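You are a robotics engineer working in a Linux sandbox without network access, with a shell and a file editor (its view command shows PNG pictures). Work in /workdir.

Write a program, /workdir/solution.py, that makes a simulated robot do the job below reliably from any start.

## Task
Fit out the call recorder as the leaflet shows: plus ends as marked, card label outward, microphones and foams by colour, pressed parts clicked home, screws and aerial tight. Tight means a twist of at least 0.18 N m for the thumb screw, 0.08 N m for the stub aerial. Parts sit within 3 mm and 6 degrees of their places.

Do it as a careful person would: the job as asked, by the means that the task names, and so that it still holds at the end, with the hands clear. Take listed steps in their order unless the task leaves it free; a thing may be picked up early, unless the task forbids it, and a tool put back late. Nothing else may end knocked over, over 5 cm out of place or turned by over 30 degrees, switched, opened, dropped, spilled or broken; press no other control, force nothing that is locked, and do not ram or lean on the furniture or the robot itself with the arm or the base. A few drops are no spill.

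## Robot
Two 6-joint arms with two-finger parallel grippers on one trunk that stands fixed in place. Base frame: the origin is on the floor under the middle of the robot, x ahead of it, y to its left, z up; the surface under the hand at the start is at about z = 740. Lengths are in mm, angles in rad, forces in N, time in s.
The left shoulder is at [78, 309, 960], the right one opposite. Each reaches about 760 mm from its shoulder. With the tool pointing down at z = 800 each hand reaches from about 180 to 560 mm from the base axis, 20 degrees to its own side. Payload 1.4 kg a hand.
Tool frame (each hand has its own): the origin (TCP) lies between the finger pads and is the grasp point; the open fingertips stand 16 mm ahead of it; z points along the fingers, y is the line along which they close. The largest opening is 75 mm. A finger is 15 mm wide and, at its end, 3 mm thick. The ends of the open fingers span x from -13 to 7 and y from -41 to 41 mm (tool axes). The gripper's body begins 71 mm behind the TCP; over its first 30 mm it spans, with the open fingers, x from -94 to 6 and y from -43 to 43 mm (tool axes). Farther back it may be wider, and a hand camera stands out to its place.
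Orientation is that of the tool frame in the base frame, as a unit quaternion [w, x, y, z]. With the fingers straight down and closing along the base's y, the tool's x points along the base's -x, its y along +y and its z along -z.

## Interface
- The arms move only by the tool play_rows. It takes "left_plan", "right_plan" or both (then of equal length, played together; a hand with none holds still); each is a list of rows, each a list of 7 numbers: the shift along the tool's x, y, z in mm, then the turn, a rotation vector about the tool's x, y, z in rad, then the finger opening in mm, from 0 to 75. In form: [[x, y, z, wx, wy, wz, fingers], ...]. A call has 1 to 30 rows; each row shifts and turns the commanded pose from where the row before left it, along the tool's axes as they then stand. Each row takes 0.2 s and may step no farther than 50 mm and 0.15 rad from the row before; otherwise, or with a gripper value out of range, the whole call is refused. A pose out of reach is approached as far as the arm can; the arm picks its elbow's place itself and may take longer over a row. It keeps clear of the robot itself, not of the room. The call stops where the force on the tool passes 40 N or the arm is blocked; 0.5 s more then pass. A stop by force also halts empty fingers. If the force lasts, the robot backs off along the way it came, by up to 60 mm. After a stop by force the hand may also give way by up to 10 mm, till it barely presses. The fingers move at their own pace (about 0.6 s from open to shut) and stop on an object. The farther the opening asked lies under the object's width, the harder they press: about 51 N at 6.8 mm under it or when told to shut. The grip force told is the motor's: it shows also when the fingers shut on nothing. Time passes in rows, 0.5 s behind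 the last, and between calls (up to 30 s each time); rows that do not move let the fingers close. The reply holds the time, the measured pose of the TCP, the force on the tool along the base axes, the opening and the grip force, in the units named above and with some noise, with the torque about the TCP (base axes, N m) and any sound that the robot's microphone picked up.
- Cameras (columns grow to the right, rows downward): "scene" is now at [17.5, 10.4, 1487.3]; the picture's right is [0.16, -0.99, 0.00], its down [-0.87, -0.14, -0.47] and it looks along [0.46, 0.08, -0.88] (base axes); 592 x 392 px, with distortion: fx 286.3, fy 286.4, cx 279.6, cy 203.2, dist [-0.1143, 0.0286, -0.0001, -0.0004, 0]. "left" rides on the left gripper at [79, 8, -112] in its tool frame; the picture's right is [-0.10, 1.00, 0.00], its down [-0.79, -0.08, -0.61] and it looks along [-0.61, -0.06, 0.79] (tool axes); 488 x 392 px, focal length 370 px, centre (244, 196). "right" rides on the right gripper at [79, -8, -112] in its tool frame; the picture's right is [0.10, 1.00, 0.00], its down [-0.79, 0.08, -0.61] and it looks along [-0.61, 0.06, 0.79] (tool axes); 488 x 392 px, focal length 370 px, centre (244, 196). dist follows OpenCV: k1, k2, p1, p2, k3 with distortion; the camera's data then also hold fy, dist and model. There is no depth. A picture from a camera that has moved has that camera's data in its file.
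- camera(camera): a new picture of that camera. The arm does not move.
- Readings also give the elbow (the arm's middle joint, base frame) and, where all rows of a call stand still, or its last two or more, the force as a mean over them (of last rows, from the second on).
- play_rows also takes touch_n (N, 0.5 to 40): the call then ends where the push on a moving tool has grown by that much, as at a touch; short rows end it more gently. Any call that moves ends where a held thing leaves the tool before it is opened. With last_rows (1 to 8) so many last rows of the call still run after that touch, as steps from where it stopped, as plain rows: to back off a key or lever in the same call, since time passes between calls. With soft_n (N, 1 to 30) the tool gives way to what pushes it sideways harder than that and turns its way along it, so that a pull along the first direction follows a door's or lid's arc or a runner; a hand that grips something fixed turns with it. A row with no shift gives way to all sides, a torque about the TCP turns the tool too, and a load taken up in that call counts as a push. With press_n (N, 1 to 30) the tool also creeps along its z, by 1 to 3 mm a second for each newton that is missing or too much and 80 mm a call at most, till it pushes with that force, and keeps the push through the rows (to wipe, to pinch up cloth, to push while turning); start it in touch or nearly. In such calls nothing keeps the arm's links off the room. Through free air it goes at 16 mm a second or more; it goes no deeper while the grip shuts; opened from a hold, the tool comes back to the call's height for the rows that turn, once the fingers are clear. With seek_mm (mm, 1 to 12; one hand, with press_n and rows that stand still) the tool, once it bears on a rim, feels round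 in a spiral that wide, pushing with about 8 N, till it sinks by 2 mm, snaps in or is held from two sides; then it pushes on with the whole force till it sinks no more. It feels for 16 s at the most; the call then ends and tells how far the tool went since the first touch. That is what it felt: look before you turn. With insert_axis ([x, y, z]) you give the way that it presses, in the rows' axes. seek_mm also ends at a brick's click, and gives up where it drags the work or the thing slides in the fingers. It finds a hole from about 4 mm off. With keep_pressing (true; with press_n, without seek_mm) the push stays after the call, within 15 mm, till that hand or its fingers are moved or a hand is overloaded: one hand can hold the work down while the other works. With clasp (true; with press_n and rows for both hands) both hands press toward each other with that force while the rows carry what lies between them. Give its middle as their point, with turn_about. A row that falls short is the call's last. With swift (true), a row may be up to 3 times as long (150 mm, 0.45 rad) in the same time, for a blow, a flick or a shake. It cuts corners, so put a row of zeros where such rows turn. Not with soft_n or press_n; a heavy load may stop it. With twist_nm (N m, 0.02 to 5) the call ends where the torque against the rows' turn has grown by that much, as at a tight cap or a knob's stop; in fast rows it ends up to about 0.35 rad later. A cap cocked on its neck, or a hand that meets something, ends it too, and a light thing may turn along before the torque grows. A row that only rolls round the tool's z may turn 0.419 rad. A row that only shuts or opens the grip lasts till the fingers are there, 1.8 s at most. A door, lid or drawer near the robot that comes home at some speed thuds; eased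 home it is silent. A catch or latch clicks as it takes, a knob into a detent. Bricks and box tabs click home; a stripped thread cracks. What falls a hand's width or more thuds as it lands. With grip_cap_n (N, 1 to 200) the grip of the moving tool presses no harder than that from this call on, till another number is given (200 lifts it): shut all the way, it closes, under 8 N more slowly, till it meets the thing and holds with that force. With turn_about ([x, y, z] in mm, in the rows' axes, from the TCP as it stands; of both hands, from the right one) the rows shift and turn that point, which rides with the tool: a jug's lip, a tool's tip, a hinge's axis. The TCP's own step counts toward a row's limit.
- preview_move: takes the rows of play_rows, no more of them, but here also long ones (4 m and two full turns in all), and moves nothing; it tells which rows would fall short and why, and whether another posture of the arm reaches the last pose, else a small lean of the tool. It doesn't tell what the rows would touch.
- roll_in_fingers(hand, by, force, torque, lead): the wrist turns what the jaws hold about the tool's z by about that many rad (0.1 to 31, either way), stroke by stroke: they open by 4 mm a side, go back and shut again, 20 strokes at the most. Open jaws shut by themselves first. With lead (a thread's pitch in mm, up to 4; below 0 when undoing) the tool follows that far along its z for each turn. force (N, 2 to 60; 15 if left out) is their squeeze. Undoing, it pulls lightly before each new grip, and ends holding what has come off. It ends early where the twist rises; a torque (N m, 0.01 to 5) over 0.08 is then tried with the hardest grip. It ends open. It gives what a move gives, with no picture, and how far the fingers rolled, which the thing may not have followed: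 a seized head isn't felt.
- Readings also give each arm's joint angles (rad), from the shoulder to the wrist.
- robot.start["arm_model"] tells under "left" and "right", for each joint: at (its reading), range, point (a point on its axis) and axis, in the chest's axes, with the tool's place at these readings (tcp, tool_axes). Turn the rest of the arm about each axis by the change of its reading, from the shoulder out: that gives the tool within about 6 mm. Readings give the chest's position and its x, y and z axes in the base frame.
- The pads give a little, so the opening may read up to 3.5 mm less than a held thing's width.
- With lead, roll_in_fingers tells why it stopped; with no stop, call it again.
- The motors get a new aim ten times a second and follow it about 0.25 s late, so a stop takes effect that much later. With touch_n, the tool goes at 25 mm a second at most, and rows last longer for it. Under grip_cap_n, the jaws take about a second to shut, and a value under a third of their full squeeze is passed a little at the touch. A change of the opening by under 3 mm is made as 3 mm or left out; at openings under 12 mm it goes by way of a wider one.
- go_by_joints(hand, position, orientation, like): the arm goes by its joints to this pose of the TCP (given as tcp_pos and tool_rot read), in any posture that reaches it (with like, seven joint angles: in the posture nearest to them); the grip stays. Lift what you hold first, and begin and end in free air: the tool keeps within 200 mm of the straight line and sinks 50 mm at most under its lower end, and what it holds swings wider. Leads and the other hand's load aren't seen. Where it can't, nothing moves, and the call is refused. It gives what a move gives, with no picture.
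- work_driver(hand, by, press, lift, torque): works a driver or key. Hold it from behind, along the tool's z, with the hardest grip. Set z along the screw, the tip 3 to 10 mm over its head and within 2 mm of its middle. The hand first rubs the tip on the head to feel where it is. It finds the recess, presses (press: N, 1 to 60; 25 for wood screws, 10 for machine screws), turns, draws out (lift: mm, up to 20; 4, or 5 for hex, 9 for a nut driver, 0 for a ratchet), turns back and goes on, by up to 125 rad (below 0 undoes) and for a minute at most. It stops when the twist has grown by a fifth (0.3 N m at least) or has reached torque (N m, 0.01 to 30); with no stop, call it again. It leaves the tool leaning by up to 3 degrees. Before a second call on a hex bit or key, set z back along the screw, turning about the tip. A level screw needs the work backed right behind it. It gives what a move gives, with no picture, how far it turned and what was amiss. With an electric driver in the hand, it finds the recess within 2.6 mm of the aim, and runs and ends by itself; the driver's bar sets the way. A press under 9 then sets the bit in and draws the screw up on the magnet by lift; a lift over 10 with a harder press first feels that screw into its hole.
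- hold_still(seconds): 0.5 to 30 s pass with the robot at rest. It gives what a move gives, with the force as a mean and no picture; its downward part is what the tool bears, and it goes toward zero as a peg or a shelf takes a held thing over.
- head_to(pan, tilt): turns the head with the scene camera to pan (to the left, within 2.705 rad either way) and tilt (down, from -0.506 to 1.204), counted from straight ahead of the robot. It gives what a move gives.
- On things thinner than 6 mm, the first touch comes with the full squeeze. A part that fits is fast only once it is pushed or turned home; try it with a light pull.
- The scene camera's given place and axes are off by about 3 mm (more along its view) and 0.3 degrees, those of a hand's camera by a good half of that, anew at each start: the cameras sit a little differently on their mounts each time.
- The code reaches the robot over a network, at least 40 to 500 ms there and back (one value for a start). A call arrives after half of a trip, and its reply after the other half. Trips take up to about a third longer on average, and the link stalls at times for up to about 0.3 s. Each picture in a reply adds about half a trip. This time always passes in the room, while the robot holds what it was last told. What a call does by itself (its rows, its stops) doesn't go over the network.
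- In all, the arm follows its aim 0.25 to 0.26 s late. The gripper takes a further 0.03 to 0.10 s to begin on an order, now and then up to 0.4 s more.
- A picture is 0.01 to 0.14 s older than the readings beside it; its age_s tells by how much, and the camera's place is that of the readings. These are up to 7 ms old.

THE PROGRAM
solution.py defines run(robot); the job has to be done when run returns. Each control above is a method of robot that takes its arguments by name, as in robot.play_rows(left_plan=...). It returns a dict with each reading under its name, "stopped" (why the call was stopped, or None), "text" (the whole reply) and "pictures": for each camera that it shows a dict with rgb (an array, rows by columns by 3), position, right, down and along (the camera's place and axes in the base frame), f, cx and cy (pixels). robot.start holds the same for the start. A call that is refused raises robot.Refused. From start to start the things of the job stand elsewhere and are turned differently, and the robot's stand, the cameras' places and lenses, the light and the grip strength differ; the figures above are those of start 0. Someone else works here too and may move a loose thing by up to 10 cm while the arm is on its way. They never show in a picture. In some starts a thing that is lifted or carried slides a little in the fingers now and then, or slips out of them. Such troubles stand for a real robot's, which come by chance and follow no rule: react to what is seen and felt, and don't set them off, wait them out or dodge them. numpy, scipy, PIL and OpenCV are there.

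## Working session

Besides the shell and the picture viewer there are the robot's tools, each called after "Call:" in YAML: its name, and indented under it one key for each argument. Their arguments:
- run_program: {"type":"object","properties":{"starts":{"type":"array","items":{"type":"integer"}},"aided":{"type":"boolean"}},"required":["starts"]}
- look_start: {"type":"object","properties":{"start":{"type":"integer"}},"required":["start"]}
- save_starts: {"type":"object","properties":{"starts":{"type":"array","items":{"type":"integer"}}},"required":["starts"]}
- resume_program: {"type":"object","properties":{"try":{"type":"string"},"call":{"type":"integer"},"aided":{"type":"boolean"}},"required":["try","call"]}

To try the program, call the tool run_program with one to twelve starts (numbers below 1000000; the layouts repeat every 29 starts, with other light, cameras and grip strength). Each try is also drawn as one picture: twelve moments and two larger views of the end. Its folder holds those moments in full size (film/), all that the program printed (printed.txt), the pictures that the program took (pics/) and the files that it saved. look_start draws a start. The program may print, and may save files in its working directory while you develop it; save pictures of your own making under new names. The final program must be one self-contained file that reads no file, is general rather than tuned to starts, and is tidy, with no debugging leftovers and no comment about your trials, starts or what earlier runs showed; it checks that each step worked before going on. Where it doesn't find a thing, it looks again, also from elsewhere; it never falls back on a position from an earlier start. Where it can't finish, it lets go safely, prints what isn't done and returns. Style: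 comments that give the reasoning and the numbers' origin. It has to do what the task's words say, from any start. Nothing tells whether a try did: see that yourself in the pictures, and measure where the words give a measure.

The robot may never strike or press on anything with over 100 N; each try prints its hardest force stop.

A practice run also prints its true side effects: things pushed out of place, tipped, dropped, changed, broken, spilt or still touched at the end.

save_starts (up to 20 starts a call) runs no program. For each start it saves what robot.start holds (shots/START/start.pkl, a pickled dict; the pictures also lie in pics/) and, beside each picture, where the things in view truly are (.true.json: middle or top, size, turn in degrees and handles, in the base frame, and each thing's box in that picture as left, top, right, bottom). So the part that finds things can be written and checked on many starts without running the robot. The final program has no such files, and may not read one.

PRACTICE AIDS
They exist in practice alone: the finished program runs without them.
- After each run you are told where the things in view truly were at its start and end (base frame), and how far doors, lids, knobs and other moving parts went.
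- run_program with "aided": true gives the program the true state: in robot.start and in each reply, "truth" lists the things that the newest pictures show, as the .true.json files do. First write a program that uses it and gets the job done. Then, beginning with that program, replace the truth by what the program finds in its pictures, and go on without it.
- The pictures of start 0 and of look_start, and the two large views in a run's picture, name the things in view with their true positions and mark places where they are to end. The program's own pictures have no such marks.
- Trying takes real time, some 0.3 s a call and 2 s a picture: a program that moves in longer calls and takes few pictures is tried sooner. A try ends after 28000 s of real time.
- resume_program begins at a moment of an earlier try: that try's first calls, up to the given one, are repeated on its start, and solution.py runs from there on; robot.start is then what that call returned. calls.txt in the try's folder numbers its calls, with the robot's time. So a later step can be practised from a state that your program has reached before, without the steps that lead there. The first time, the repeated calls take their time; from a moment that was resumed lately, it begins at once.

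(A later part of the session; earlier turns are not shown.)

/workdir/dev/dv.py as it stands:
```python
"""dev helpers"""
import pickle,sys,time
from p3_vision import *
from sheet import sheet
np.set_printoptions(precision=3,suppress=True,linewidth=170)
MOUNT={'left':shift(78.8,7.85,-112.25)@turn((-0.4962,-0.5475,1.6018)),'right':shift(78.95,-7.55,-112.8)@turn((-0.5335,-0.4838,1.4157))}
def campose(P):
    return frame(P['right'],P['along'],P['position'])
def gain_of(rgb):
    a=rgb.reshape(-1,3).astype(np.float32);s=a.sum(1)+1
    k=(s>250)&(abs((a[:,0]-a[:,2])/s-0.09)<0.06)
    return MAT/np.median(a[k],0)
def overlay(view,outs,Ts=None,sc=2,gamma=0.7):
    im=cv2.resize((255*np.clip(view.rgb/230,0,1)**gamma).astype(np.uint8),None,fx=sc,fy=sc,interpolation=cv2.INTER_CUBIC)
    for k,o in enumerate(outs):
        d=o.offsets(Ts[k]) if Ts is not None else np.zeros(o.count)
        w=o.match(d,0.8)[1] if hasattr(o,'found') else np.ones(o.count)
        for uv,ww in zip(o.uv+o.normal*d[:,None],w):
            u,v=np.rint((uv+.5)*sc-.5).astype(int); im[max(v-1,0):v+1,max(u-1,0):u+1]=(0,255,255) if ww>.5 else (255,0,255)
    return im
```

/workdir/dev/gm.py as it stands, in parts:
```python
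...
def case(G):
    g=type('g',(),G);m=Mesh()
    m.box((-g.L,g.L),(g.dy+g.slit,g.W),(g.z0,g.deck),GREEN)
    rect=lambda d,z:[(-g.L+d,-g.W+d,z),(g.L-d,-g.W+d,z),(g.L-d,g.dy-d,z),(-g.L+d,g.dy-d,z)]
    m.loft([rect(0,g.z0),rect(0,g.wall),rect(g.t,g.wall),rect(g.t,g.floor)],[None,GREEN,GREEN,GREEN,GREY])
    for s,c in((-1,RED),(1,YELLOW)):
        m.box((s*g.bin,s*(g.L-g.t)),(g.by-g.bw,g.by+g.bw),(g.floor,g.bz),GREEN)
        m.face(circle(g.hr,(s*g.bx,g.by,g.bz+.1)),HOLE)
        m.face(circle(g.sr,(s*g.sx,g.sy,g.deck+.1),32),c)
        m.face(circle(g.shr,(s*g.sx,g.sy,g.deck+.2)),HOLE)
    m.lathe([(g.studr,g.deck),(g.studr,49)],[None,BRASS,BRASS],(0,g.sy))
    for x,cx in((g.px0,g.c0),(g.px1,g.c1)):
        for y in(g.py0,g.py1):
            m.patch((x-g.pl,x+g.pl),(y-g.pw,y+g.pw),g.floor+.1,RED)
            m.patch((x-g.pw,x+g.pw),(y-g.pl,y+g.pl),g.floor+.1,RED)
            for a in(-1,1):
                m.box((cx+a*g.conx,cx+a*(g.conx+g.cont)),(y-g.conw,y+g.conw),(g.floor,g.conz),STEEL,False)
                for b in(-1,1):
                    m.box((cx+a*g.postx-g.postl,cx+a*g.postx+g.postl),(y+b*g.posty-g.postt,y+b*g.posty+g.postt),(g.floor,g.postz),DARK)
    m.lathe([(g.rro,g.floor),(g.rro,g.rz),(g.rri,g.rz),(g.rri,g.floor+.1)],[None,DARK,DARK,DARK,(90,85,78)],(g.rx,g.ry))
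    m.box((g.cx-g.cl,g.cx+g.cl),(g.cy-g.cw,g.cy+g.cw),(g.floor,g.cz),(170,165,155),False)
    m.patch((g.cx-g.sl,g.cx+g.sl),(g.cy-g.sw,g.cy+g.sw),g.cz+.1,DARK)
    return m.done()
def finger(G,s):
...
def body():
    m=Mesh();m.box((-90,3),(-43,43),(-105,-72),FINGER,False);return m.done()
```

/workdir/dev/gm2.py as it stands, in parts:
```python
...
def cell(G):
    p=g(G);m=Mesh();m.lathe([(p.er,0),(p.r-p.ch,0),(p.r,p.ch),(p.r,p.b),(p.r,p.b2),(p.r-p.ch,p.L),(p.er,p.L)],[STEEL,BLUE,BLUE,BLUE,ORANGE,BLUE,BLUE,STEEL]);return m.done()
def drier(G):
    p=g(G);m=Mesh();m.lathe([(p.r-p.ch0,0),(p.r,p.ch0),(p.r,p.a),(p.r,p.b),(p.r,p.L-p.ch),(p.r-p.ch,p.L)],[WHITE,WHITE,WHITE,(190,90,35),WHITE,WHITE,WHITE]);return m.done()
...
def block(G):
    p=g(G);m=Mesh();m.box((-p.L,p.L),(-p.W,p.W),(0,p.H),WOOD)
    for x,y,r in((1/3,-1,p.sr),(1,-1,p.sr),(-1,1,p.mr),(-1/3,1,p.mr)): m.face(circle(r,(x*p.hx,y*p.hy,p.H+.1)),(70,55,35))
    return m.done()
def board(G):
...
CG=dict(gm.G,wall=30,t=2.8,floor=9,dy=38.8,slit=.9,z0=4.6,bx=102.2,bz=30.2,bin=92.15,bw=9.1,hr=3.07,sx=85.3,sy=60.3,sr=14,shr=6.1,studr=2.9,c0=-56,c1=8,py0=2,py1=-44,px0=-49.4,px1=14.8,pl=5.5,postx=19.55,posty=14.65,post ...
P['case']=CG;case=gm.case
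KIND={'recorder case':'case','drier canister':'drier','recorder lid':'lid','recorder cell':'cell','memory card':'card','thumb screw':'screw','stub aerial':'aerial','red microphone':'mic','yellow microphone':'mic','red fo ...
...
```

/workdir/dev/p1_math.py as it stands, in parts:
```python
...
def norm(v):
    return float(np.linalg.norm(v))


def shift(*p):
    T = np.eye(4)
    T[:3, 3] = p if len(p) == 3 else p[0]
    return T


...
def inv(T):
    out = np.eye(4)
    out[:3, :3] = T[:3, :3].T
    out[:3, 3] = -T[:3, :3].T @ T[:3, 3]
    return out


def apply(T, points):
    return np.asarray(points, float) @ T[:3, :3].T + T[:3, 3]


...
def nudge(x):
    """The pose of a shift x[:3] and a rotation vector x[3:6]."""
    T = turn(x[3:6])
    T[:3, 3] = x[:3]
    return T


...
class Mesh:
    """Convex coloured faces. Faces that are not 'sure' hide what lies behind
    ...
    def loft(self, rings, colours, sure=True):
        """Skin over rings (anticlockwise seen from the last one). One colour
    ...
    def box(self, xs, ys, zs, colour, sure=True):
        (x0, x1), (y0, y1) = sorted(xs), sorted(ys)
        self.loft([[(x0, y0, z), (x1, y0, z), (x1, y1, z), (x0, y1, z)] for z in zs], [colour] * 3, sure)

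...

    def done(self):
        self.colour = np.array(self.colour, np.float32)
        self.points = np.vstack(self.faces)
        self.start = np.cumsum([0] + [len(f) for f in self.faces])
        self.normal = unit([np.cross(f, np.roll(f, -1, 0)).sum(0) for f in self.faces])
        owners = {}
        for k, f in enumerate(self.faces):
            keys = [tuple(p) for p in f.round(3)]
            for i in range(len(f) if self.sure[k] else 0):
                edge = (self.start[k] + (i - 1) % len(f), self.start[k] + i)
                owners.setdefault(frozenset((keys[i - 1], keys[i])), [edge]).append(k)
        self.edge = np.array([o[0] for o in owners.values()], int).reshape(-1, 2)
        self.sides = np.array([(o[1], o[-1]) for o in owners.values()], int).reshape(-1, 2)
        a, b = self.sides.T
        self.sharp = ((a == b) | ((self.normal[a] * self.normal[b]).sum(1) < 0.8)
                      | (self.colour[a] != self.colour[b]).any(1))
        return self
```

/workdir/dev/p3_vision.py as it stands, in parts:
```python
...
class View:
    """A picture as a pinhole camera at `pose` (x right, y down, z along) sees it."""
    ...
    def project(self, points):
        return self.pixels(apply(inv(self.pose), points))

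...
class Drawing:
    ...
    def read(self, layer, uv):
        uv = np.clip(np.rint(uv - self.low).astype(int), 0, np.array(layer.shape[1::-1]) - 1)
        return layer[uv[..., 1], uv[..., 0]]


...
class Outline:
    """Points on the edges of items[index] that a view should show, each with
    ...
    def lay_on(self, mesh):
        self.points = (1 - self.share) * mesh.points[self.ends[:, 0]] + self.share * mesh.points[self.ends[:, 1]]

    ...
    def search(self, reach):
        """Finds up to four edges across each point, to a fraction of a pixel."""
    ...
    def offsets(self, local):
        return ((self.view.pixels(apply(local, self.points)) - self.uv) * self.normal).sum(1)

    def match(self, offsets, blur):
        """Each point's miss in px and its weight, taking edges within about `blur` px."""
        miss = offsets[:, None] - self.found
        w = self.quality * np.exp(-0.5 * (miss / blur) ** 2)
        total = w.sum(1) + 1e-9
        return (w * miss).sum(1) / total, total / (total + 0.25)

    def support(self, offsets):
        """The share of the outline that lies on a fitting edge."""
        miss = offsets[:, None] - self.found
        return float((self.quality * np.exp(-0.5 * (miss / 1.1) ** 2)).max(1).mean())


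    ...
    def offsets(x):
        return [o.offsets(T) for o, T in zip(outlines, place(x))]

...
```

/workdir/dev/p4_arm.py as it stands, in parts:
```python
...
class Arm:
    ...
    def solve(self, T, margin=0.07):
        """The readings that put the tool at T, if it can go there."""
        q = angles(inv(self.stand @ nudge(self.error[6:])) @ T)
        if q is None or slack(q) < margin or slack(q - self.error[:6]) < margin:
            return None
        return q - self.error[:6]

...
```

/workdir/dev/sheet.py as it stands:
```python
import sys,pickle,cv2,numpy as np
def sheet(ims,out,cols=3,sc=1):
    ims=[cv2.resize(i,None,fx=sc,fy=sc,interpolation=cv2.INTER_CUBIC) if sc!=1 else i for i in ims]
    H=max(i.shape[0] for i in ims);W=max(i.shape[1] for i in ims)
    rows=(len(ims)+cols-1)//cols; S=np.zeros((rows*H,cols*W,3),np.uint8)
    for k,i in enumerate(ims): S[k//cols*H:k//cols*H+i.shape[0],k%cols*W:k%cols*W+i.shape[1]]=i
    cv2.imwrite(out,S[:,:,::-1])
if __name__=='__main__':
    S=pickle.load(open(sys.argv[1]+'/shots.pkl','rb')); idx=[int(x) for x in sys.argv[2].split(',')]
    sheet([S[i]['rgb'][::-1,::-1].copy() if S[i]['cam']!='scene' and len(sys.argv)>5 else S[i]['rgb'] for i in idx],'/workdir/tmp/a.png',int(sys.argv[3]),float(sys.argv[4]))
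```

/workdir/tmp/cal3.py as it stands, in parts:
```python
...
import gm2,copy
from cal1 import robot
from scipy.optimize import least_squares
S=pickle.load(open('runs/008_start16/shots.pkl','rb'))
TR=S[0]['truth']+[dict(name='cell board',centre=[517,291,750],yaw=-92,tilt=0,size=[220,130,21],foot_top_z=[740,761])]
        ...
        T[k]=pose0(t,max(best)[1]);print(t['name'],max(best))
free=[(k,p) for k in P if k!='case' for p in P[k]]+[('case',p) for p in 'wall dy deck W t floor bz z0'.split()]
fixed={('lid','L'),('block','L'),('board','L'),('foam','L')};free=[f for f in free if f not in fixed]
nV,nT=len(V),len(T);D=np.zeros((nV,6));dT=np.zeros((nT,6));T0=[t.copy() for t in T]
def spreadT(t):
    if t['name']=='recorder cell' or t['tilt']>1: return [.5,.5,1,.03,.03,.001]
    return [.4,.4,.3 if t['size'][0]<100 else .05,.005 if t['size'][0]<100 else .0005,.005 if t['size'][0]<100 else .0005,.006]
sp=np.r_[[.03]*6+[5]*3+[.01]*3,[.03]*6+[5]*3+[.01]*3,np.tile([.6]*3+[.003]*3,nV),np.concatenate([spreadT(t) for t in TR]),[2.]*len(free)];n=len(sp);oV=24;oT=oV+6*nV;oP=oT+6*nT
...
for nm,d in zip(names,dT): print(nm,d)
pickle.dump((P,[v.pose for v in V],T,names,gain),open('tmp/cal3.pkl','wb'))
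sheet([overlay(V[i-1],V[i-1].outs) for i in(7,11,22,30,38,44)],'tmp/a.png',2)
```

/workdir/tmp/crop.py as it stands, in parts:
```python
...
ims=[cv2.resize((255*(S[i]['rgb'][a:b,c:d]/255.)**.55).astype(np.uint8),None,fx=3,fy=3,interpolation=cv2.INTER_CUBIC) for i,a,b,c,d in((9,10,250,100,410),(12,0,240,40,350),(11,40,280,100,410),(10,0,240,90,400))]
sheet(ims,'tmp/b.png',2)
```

View /workdir/tmp/a.png

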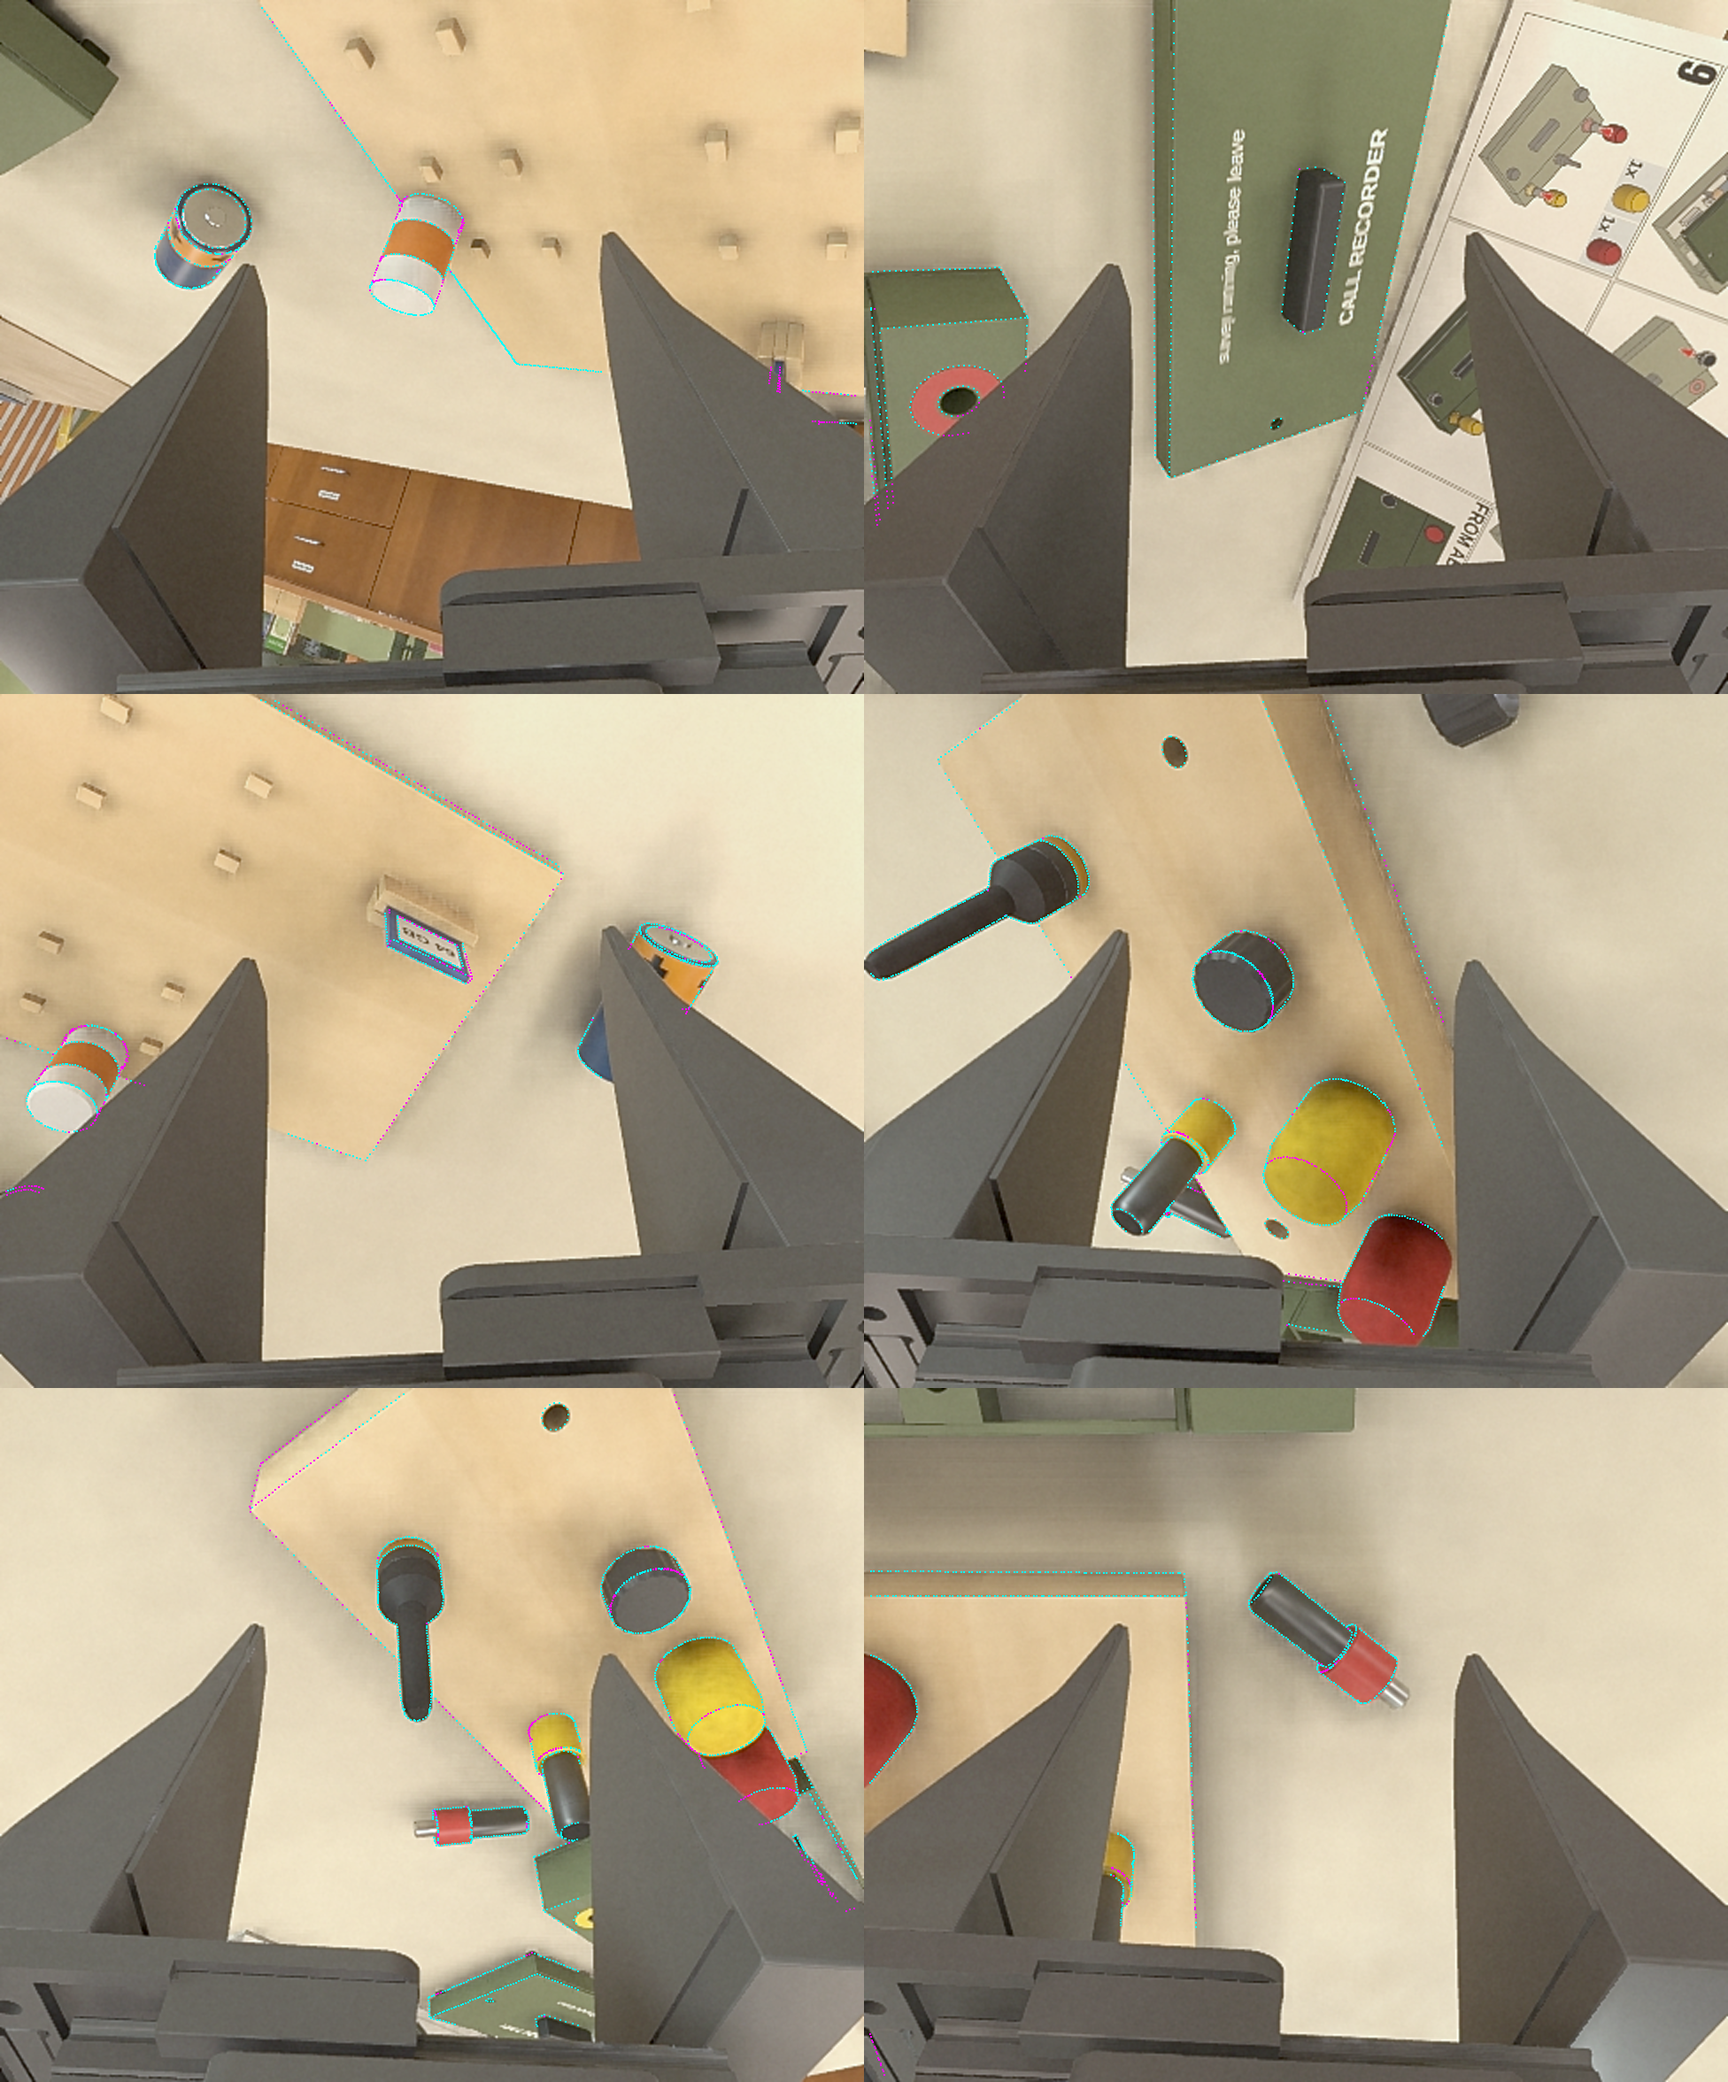

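```bash
cd /workdir; python3 - <<'E'
import re
s=open('dev/p1_math.py').read()
s=s.replace('''    def done(self):
''','''    def done(self, creases=False):
        """Finds the edges. Without `creases` only outlines and borders between
        colours count, since shading is hard to foresee on small round things."""
''').replace('''((a == b) | ((self.normal[a] * self.normal[b]).sum(1) < 0.8)
                      | (self.colour[a] != self.colour[b]).any(1))''','''((a == b) | (self.colour[a] != self.colour[b]).any(1)
                      | (creases & ((self.normal[a] * self.normal[b]).sum(1) < 0.8)))''')
open('dev/p1_math.py','w').write(s)
s=open('dev/gm.py').read()
s=s.replace("g.cz+.1,DARK)\n    return m.done()","g.cz+.1,DARK)\n    return m.done(True)")
open('dev/gm.py','w').write(s)
s=open('dev/gm2.py').read()
s=s.replace("HOLE)\n    return m.done()","HOLE)\n    return m.done(True)").replace("(70,55,35))\n    return m.done()","(70,55,35))\n    return m.done(True)")
open('dev/gm2.py','w').write(s)
E
cat > tmp/cal4.py <<'E'
import sys; sys.path.insert(0,'/workdir/dev')
from dv import *
import gm
G=dict(x=5.3,xb=5.3,z0=16,a0=-3,o0=2,i0=0,z1=11,a1=-10,o1=3,z2=-11,a2=-30,o2=7.5,i2=.3,z3=-52,a3=-72,o3=26,i3=3.5,z4=-62,a4=-82,o4=27,z5=0,o5=5,a5=-20)
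def finger(G,s):
    g=type('g',(),G);m=Mesh()
    secs=[(g.z4,g.a4,g.i3,g.o4,g.xb),(g.z3,g.a3,g.i3,g.o3,g.xb),(g.z2,g.a2,g.i2,g.o2,g.x),(g.z1,g.a1,0,g.o1,g.x),(g.z0,g.a0,g.i0,g.o0,g.x)]
    m.loft([[(x,s*a,z),(xx,s*a,z),(xx,s*b,z),(x,s*b,z)][::s] for z,x,a,b,xx in secs],[gm.FINGER]*6)
    if s<0: m.box((-2,7),(-22,35),(-72,-62.5),gm.FINGER,False)
    return m.done()
B=gm.body();data=[];keys={}
for run in('007_start23','007_start15'):
    for P in pickle.load(open(f'runs/{run}/shots.pkl','rb')):
        if P['tag']=='fing': data.append((keys.setdefault(run+P['cam'],len(keys)),P['cam'],P['read'][P['cam']+'_grip_width'],P))
print([d[2] for d in data])
for s in range(29):
    st=pickle.load(open(f'shots/{s}/start.pkl','rb'))
    for h in('left','right'): data.append((keys.setdefault(str(s)+h,len(keys)),h,st[h+'_grip_width'],st['pictures'][h]))
V=[View(P['rgb']*gain_of(P['rgb']).astype(np.float32),369.7,(P['cx']-.5,P['cy']-.5),MOUNT[h]) for k,h,w,P in data]
free=[k for k in G if k not in('z5','o5','a5','z4','a4','o4','xb','z3')];nK=len(keys);D=np.zeros((nK,6));sp=np.r_[np.tile([1]*3+[.004]*3,nK),[2]*len(free)]
for it,(reach,blur) in enumerate([(12,6),(10,4),(8,3),(6,2.5),(5,2),(4,1.5),(3,1),(3,1),(3,.8),(3,.8)]):
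    F={s:finger(G,s) for s in(-1,1)};dF={s:[finger({**G,k:G[k]+.01},s) for k in free] for s in(-1,1)}
    x=np.r_[D.ravel(),np.zeros(len(free))];H=np.diag(sp**-2.);g=x/sp**2;sup=[]
    for (k,h,w,P),v in zip(data,V):
        v.pose=MOUNT[h]@nudge(D[k]);items=[(F[s],shift(0,s*w/2,0)) for s in(-1,1)]+[(B,np.eye(4))];v.outs=[]
        for j,s in enumerate((-1,1)):
            o=Outline(v,items,j,most=300);o.search(reach);L=inv(v.pose)@items[j][1];now=o.offsets(L);miss,wt=o.match(now,blur);wt=wt/(1+blur**2)*(np.linalg.norm(o.step,axis=1)>50);sup.append(o.support(now));v.outs.append(o)
            Jc=np.array([(o.offsets(inv(nudge(d))@L)-now)/d.sum() for d in np.diag([1e-3]*3+[1e-5]*3)]).T;Jp=[]
            for m in dF[s]: o.lay_on(m);Jp.append((o.offsets(L)-now)/.01)
            J=np.c_[Jc,np.array(Jp).T];idx=np.r_[6*k+np.arange(6),6*nK+np.arange(len(free))];H[np.ix_(idx,idx)]+=J.T@(J*wt[:,None]);g[idx]+=J.T@(wt*miss)
    dx=-np.linalg.solve(H,g);D+=dx[:6*nK].reshape(-1,6)
    for j,k in enumerate(free): G[k]=float(G[k]+dx[6*nK+j])
    print(it,np.mean(sup))
print({k:round(x,2) for k,x in G.items()})
for h in('left','right'):
    d=D[[i for n,i in keys.items() if n.endswith(h)]];print(h,d.mean(0),d.std(0))
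print(D[:4])
sheet([overlay(V[i],V[i].outs) for i in(0,3,30,41)],'tmp/a.png',2)
E
time python3 tmp/cal4.py
```

```text
[75.0, 50.1, 26.1, 9.9, 0.0, 75.0, 50.1, 26.1, 9.9, 0.0, 74.9, 50.2, 25.8, 9.9, 0.0, 74.9, 50.2, 25.8, 9.9, 0.0]
0 0.24763125359766283
1 0.5566393405332198
2 0.6582102724341309
3 0.6866563662454556
4 0.7031798203795455
5 0.7147899489385143
6 0.7238960692036793
7 0.7349022956802649
8 0.7386880625673096
9 0.7405081569118054
{'x': 4.89, 'xb': 5.3, 'z0': 13.73, 'a0': -5.91, 'o0': 2.81, 'i0': 0.06, 'z1': 0.52, 'a1': -17.61, 'o1': 5.2, 'z2': -12.9, 'a2': -30.28, 'o2': 7.65, 'i2': 0.92, 'z3': -52, 'a3': -66.33, 'o3': 23.68, 'i3': 3.46, 'z4': -62, 'a4': -82, 'o4': 27, 'z5': 0, 'o5': 5, 'a5': -20}
left [ 0.121  1.188 -0.315 -0.003  0.001 -0.001] [0.752 1.085 2.275 0.002 0.002 0.002]
right [-0.27   0.822 -0.325 -0.003 -0.     0.   ] [1.005 0.993 2.162 0.002 0.002 0.002]
[[ 0.196  1.644 -0.695 -0.002  0.003 -0.002]
 [ 0.08   0.953  2.03  -0.003  0.    -0.001]
 [-0.474  2.323 -0.69   0.001  0.001  0.001]
 [-1.037  0.612 -3.681 -0.004 -0.001  0.002]]
real	0m9.518s
user	0m9.050s
sys	0m0.596s
```

View /workdir/tmp/a.png

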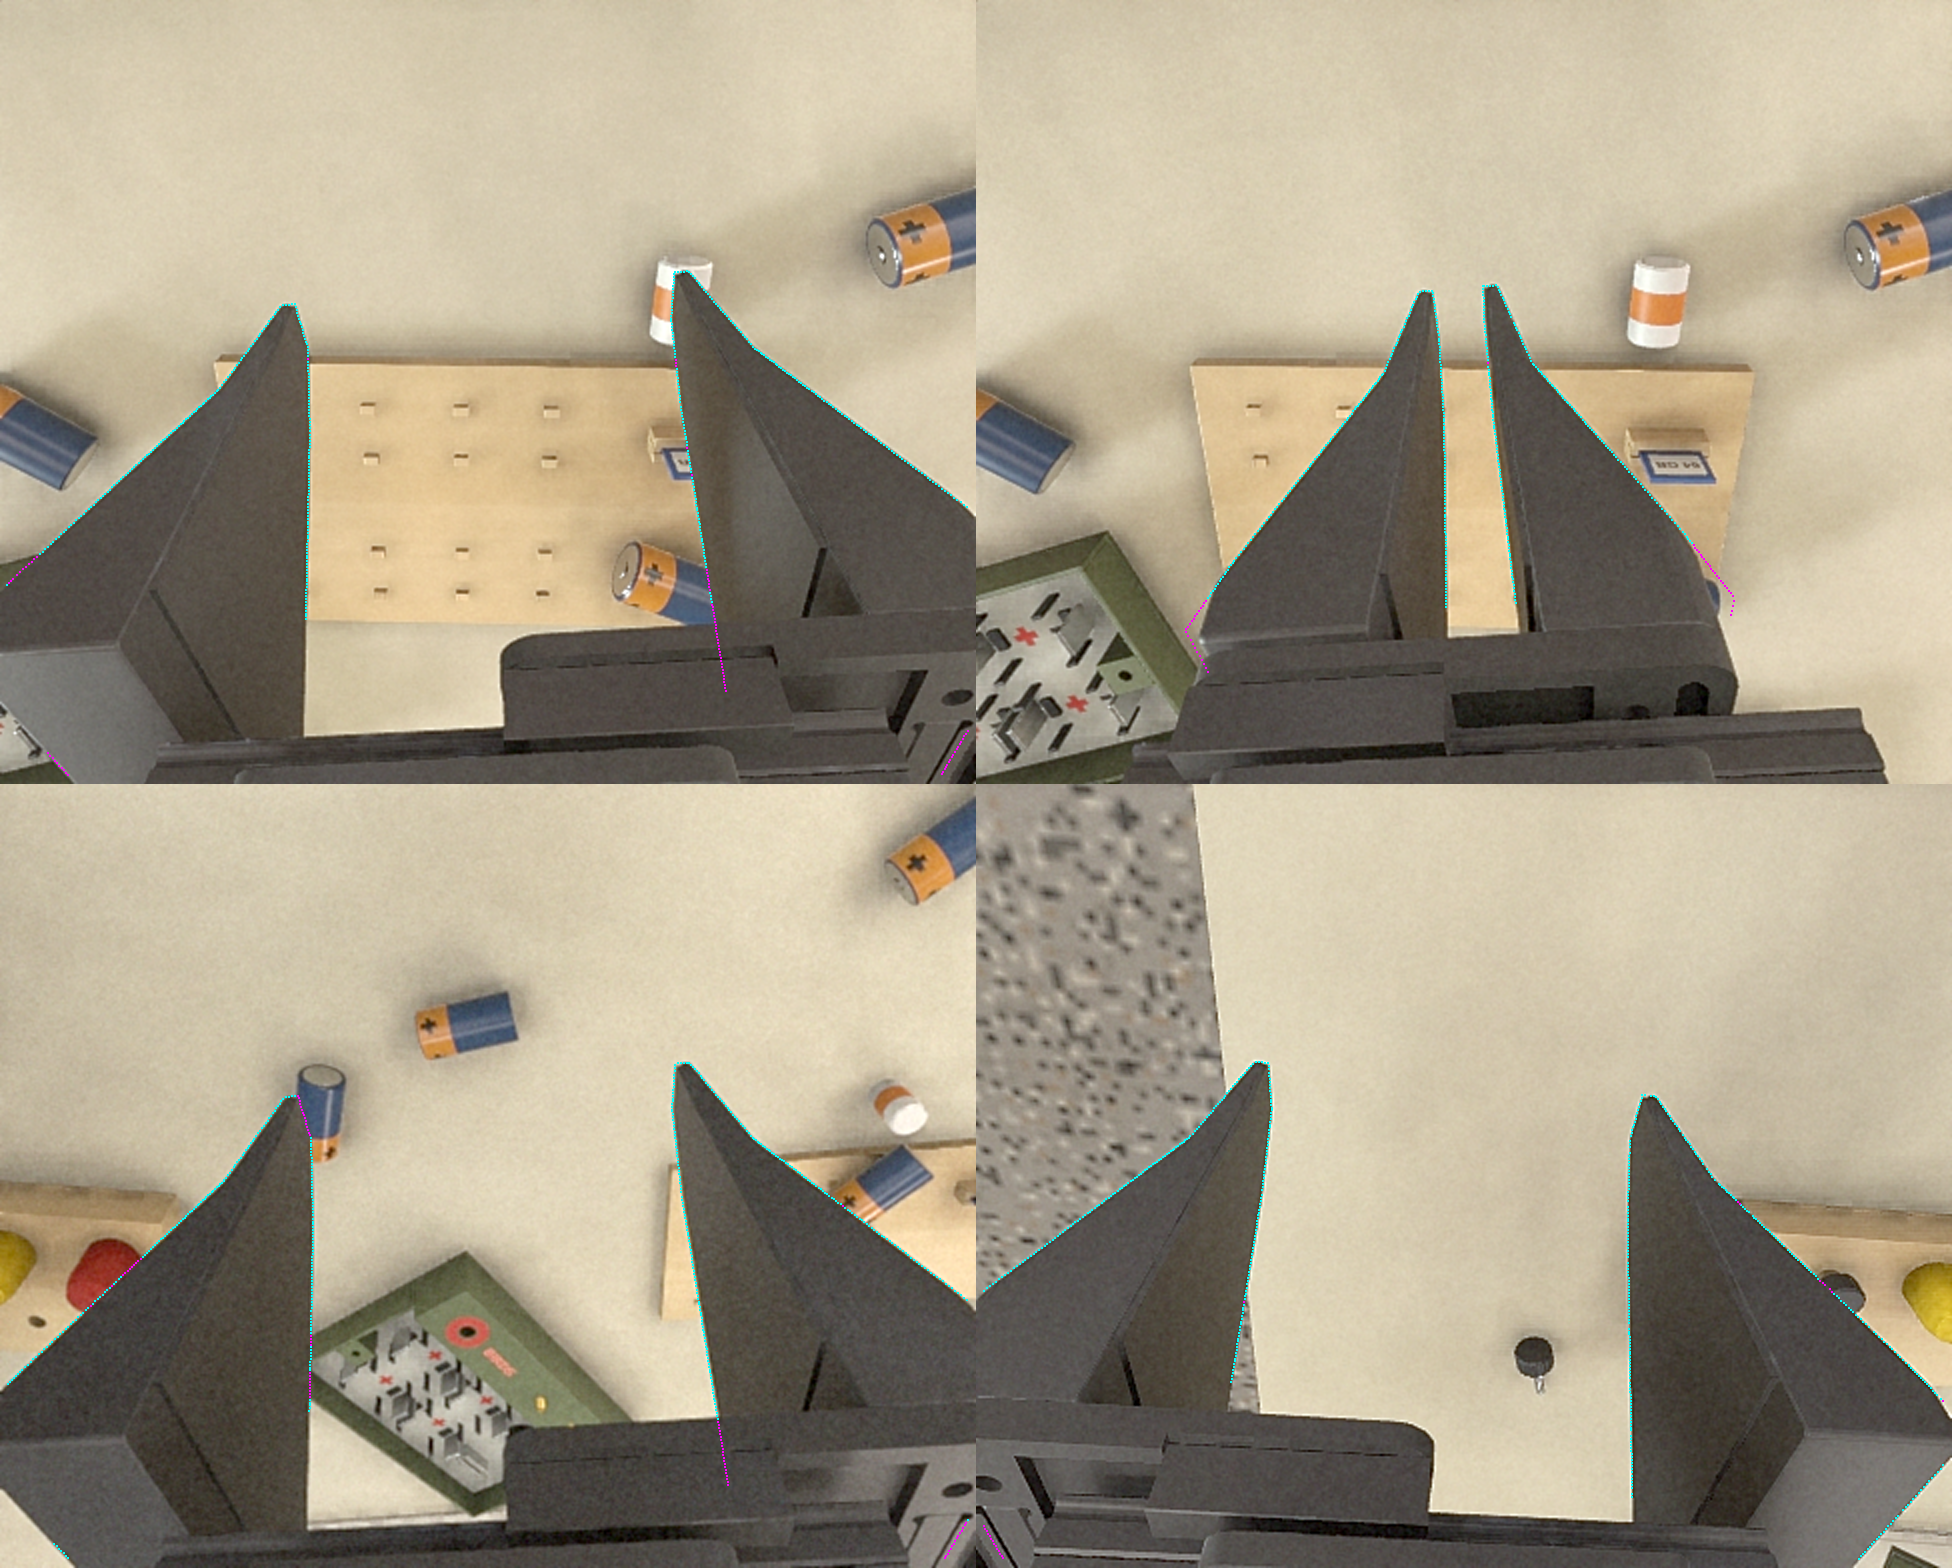

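```bash
cd /workdir; python3 - <<'E'
s=open('tmp/cal4.py').read()
s=s.replace("if s<0: m.box((-2,7),(-22,35),(-72,-62.5),gm.FINGER,False)","if s>0: m.box((-12,6.5),(-36,25),(-72,-61),gm.FINGER,False)")
s=s.replace("('z5','o5','a5','z4','a4','o4','xb','z3')","('z5','o5','a5','z4','a4','o4')").replace("z4=-62,a4=-82,o4=27","z4=-61,a4=-76,o4=24.5").replace("(g.z4,g.a4,g.i3,g.o4,g.xb)","(g.z4,g.a4,g.i3,g.o4,g.xb)")
s=s.replace("(g.z3,g.a3,g.i3,g.o3,g.xb),(g.z2,g.a2,g.i2,g.o2,g.x),(g.z1,g.a1,0,g.o1,g.x),(g.z0,g.a0,g.i0,g.o0,g.x)]","(g.z3,g.a3,g.i3,g.o3,g.xb),(g.z2,g.a2,g.i2,g.o2,g.x),(g.z1,g.a1,0,g.o1,g.x),(g.z0,g.a0,g.i0,g.o0,g.x)];secs=[a[:4]+(g.x,) for a in secs]")
s=s.replace("(3,.8),(3,.8)])","(3,.8),(3,.8)]+[(3,.8)]*12)").replace("[2]*len(free)","[4]*len(free)")
s+="\npickle.dump((G,{n:D[i] for n,i in keys.items()}),open('tmp/cal4.pkl','wb'))\n"
open('tmp/cal4.py','w').write(s)
s=open('tmp/cal3.py').read()
s=s.replace("from cal1 import robot","""FG,FD=pickle.load(open('tmp/cal4.pkl','rb'));exec(open('tmp/cal4.py').read().split('B=gm.body()')[0].split('\\n',4)[4]);import gm
for h in MOUNT: MOUNT[h]=MOUNT[h]@nudge(FD['16'+h])
def robot(h,w): return [(finger(FG,s),inv(MOUNT[h])@shift(0,s*w/2,0)) for s in(-1,1)]+[(gm.body(),inv(MOUNT[h]))]""")
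s=s.replace(",('foam','L')}",",('card','L'),('foam','ch0'),('foam','cr0')}").replace("    return [.4,.4,.3 if","    if 'card' in t['name']: return [.5,.5,.3,.06,.01,.05]\n    return [.4,.4,.3 if").replace("(3,.8),(3,.8)])","(3,.8),(3,.8)]+[(3,.8)]*5)")
s=s.replace("'wall dy deck W t floor bz z0'","'wall dy deck W t floor bz z0 postz rz cz sx sy'")
open('tmp/cal3.py','w').write(s)
s=open('dev/gm2.py').read()
s=s.replace("P['case']=CG","CG.update({k:CG[k]-1.5 for k in 'wall deck floor bz z0 postz rz cz conz'.split()});P['lid'].update(z0=6,z1=23,hw=5,hl=34.3);P['foam'].update(L=37,ch=6,cr=13);P['aerial'].update(h=20,h2=27,b=4.8);P['case']=CG")
open('dev/gm2.py','w').write(s)
E
python3 tmp/cal4.py | tail -8; python3 tmp/cal3.py | tail -32
```

```text
21 0.7529092545538421
{'x': 6.2, 'xb': 5.3, 'z0': 16.2, 'a0': -4.64, 'o0': 2.79, 'i0': 0.03, 'z1': 2.7, 'a1': -16.81, 'o1': 5.17, 'z2': -10.57, 'a2': -29.63, 'o2': 7.55, 'i2': 0.97, 'z3': -53.11, 'a3': -66.46, 'o3': 25.24, 'i3': 3.1, 'z4': -61, 'a4': -76, 'o4': 24.5, 'z5': 0, 'o5': 5, 'a5': -20}
left [ 0.243 -0.65   1.219  0.003 -0.    -0.   ] [0.726 1.095 2.245 0.002 0.001 0.002]
right [-0.239 -1.025  0.884  0.001  0.     0.   ] [0.936 0.981 2.223 0.002 0.002 0.002]
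[[ 0.214 -0.196  0.702  0.002  0.002 -0.002]
 [-0.04  -0.877  3.444  0.002  0.002 -0.001]
 [-0.295  0.459  0.927  0.006 -0.001  0.002]
 [-1.047 -1.259 -2.409  0.     0.     0.002]]
13 {'case': 0.6, 'screw': 0.78, 'aeria': 0.78, 'micro': 0.65, 'winds': 0.53, 'block': 0.41, 'lid': 0.63, 'cell': 0.64, 'board': 0.44, 'canis': 0.51, 'card': 0.63}
14 {'case': 0.6, 'screw': 0.78, 'aeria': 0.78, 'micro': 0.65, 'winds': 0.53, 'block': 0.41, 'lid': 0.63, 'cell': 0.64, 'board': 0.44, 'canis': 0.51, 'card': 0.63}
15 {'case': 0.6, 'screw': 0.78, 'aeria': 0.78, 'micro': 0.65, 'winds': 0.53, 'block': 0.41, 'lid': 0.63, 'cell': 0.64, 'board': 0.44, 'canis': 0.51, 'card': 0.63}
cell {'r': 12.69, 'L': 48.27, 'b': 31.66, 'b2': 47.39, 'ch': 0.09, 'er': 10.83, 'nr': 3.0, 'nz': 48.0}
drier {'r': 9.36, 'L': 29.22, 'a': 8.39, 'b': 20.26, 'ch': 0.27, 'ch0': -0.45}
screw {'r': 12.79, 'L': 45.65, 'h': 31.7, 'ch': 1.38, 'cr': 6.0, 'c': 24.0, 'sr': 2.7, 'tip': 1.5}
mic {'r': 7.8, 'L': 65.2, 'cr': 10.09, 'c0': 12.17, 'c1': 31.75, 'pr': 4.7, 'ch': 1.67, 'cc': 0.34}
aerial {'r': 10.41, 'b': 4.72, 'h': 20.03, 'h2': 27.05, 'wr': 4.38, 'L': 68.31, 'tr': 3.36, 'tl': 8.15}
foam {'r': 15.92, 'L': 36.83, 'ch': 8.21, 'cr': 13.22}
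card {'w': 11.92, 't': 0.98, 'lw': 9.65, 'l0': 14.56, 'l1': 29.1}
lid {'W': 59.86, 'z0': 5.75, 'z1': 22.53, 'hl': 34.4, 'hw': 4.82, 'hz': 40.65, 'hx': 102.21, 'hr': 3.48}
block {'W': 60.34, 'H': 29.59, 'sr': 3.78, 'mr': 5.73, 'hx': 90.14, 'hy': 30.08}
board {'W': 65.18, 'H': 8.14, 'cx': -78.0, 'cy': -35.0, 'cl': 16.0, 'cw': 5.5, 'cz': 21.0}
case {'W': 80.81, 'wall': 27.47, 'deck': 39.63, 'dy': 38.83, 't': 2.86, 'floor': 6.43, 'bz': 27.92, 'sx': 84.81, 'sy': 60.32, 'rz': 14.69, 'cz': 17.25, 'postz': 21.12, 'z0': 2.32}
[0.394 0.489 0.432 0.003 0.002 0.002] {'left': array([-0.006,  0.02 ,  0.   , -0.004,  0.009,  0.004, -1.485,  1.256,  1.342,  0.004, -0.019, -0.001]), 'right': array([-0.011,  0.007, -0.002,  0.045,  0.042,  0.068,  9.498,  0.14 , -2.261, -0.003, -0.009, -0.001])}
recorder case [ 0.137 -0.109 -0.002  0.    -0.     0.001]
drier canister [ 0.27  -0.221  0.226 -0.005  0.004 -0.   ]
recorder lid [ 0.52  -0.42  -0.    -0.    -0.     0.003]
recorder cell [-0.266 -0.139  0.036 -0.005  0.007 -0.   ]
recorder cell [-0.682  0.49  -0.046 -0.007  0.024  0.   ]
recorder cell [-0.562  0.698 -0.351  0.002  0.011  0.   ]
recorder cell [-0.093  0.119  0.202 -0.008  0.004  0.   ]
memory card [ 0.023  0.503 -0.343  0.008  0.001  0.002]
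thumb screw [ 0.38  -0.196  0.031  0.003  0.002 -0.001]
thumb screw [ 0.31  -0.697 -0.348 -0.017 -0.    -0.   ]
stub aerial [-0.208  0.048  0.149  0.001 -0.     0.   ]
red microphone [-0.663  0.471  0.003  0.037  0.008 -0.   ]
yellow microphone [-0.325 -0.176 -0.    -0.    -0.    -0.   ]
red foam windshield [ 0.325  0.091 -0.297  0.002  0.001  0.001]
yellow foam windshield [ 0.374 -0.018 -0.607 -0.     0.001 -0.001]
drilled block [ 0.504 -0.034  0.025 -0.001  0.    -0.002]
cell board [-0.569  0.443  0.012 -0.    -0.    -0.001]
```

```bash
cd /workdir
cat > tmp/m1.py <<'E'
import sys; sys.path.insert(0,'/workdir/dev')
from dv import *
import json
S=pickle.load(open('runs/008_start16/shots.pkl','rb'));P,poses,T,names,gain=pickle.load(open('tmp/cal3.pkl','rb'))
def ortho(i,F,xs,ys,z,sc=4):
    v=View(S[i]['rgb'].astype(np.float32),369.7,(243.5,195.5),poses[i-1])
    g=np.stack(np.meshgrid(np.arange(*xs,1/sc),np.arange(*ys,1/sc)[::-1],[z]),-1)[:,:,0]
    im=cv2.remap(S[i]['rgb'],*np.moveaxis(v.project(apply(F,g)).astype(np.float32),-1,0),cv2.INTER_CUBIC)
    for x in range(xs[0],xs[1],20): cv2.putText(im,str(x),((x-xs[0])*sc,12),0,.4,(0,0,255));im[:25,(x-xs[0])*sc]=(0,0,255)
    for y in range(ys[0],ys[1],20): cv2.putText(im,str(y),(2,(ys[1]-y)*sc-2),0,.4,(0,0,255));im[(ys[1]-y)*sc-1,:25]=(0,0,255)
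    return im
B=T[names.index('cell board')]
sheet([ortho(i,B,(-120,120),(-80,80),z) for i,z in((22,8.5),(8,8.5),(22,15),(8,15))],'tmp/a.png',2)
for n,t in zip(names,T):
    if n in('memory card',): print(n,gap(B,t))
    elif t[2,2]>.9 and t[1,3]<-150: print(n,gap(T[names.index('drilled block')],t))
ims=[]
for s in range(0,29,3):
    ims.append(pickle.load(open(f'shots/{s}/start.pkl','rb'))['pictures']['scene']['rgb'][:200])
sheet(ims,'tmp/b.png',3)
E
python3 tmp/m1.py
```

```text
memory card [-78.201 -34.807   8.653   0.008   0.001   0.003]
thumb screw [ 29.985 -30.085   6.998   0.004   0.002   0.001]
stub aerial [75.163 31.854 30.179  0.001 -0.001  0.002]
yellow microphone [-29.95   29.803  17.98    0.001  -0.001   0.001]
red foam windshield [-90.031 -33.196  29.618   0.002   0.001   0.002]
yellow foam windshield [-29.953 -33.112  29.335   0.      0.001   0.001]
drilled block [0. 0. 0. 0. 0. 0.]
```

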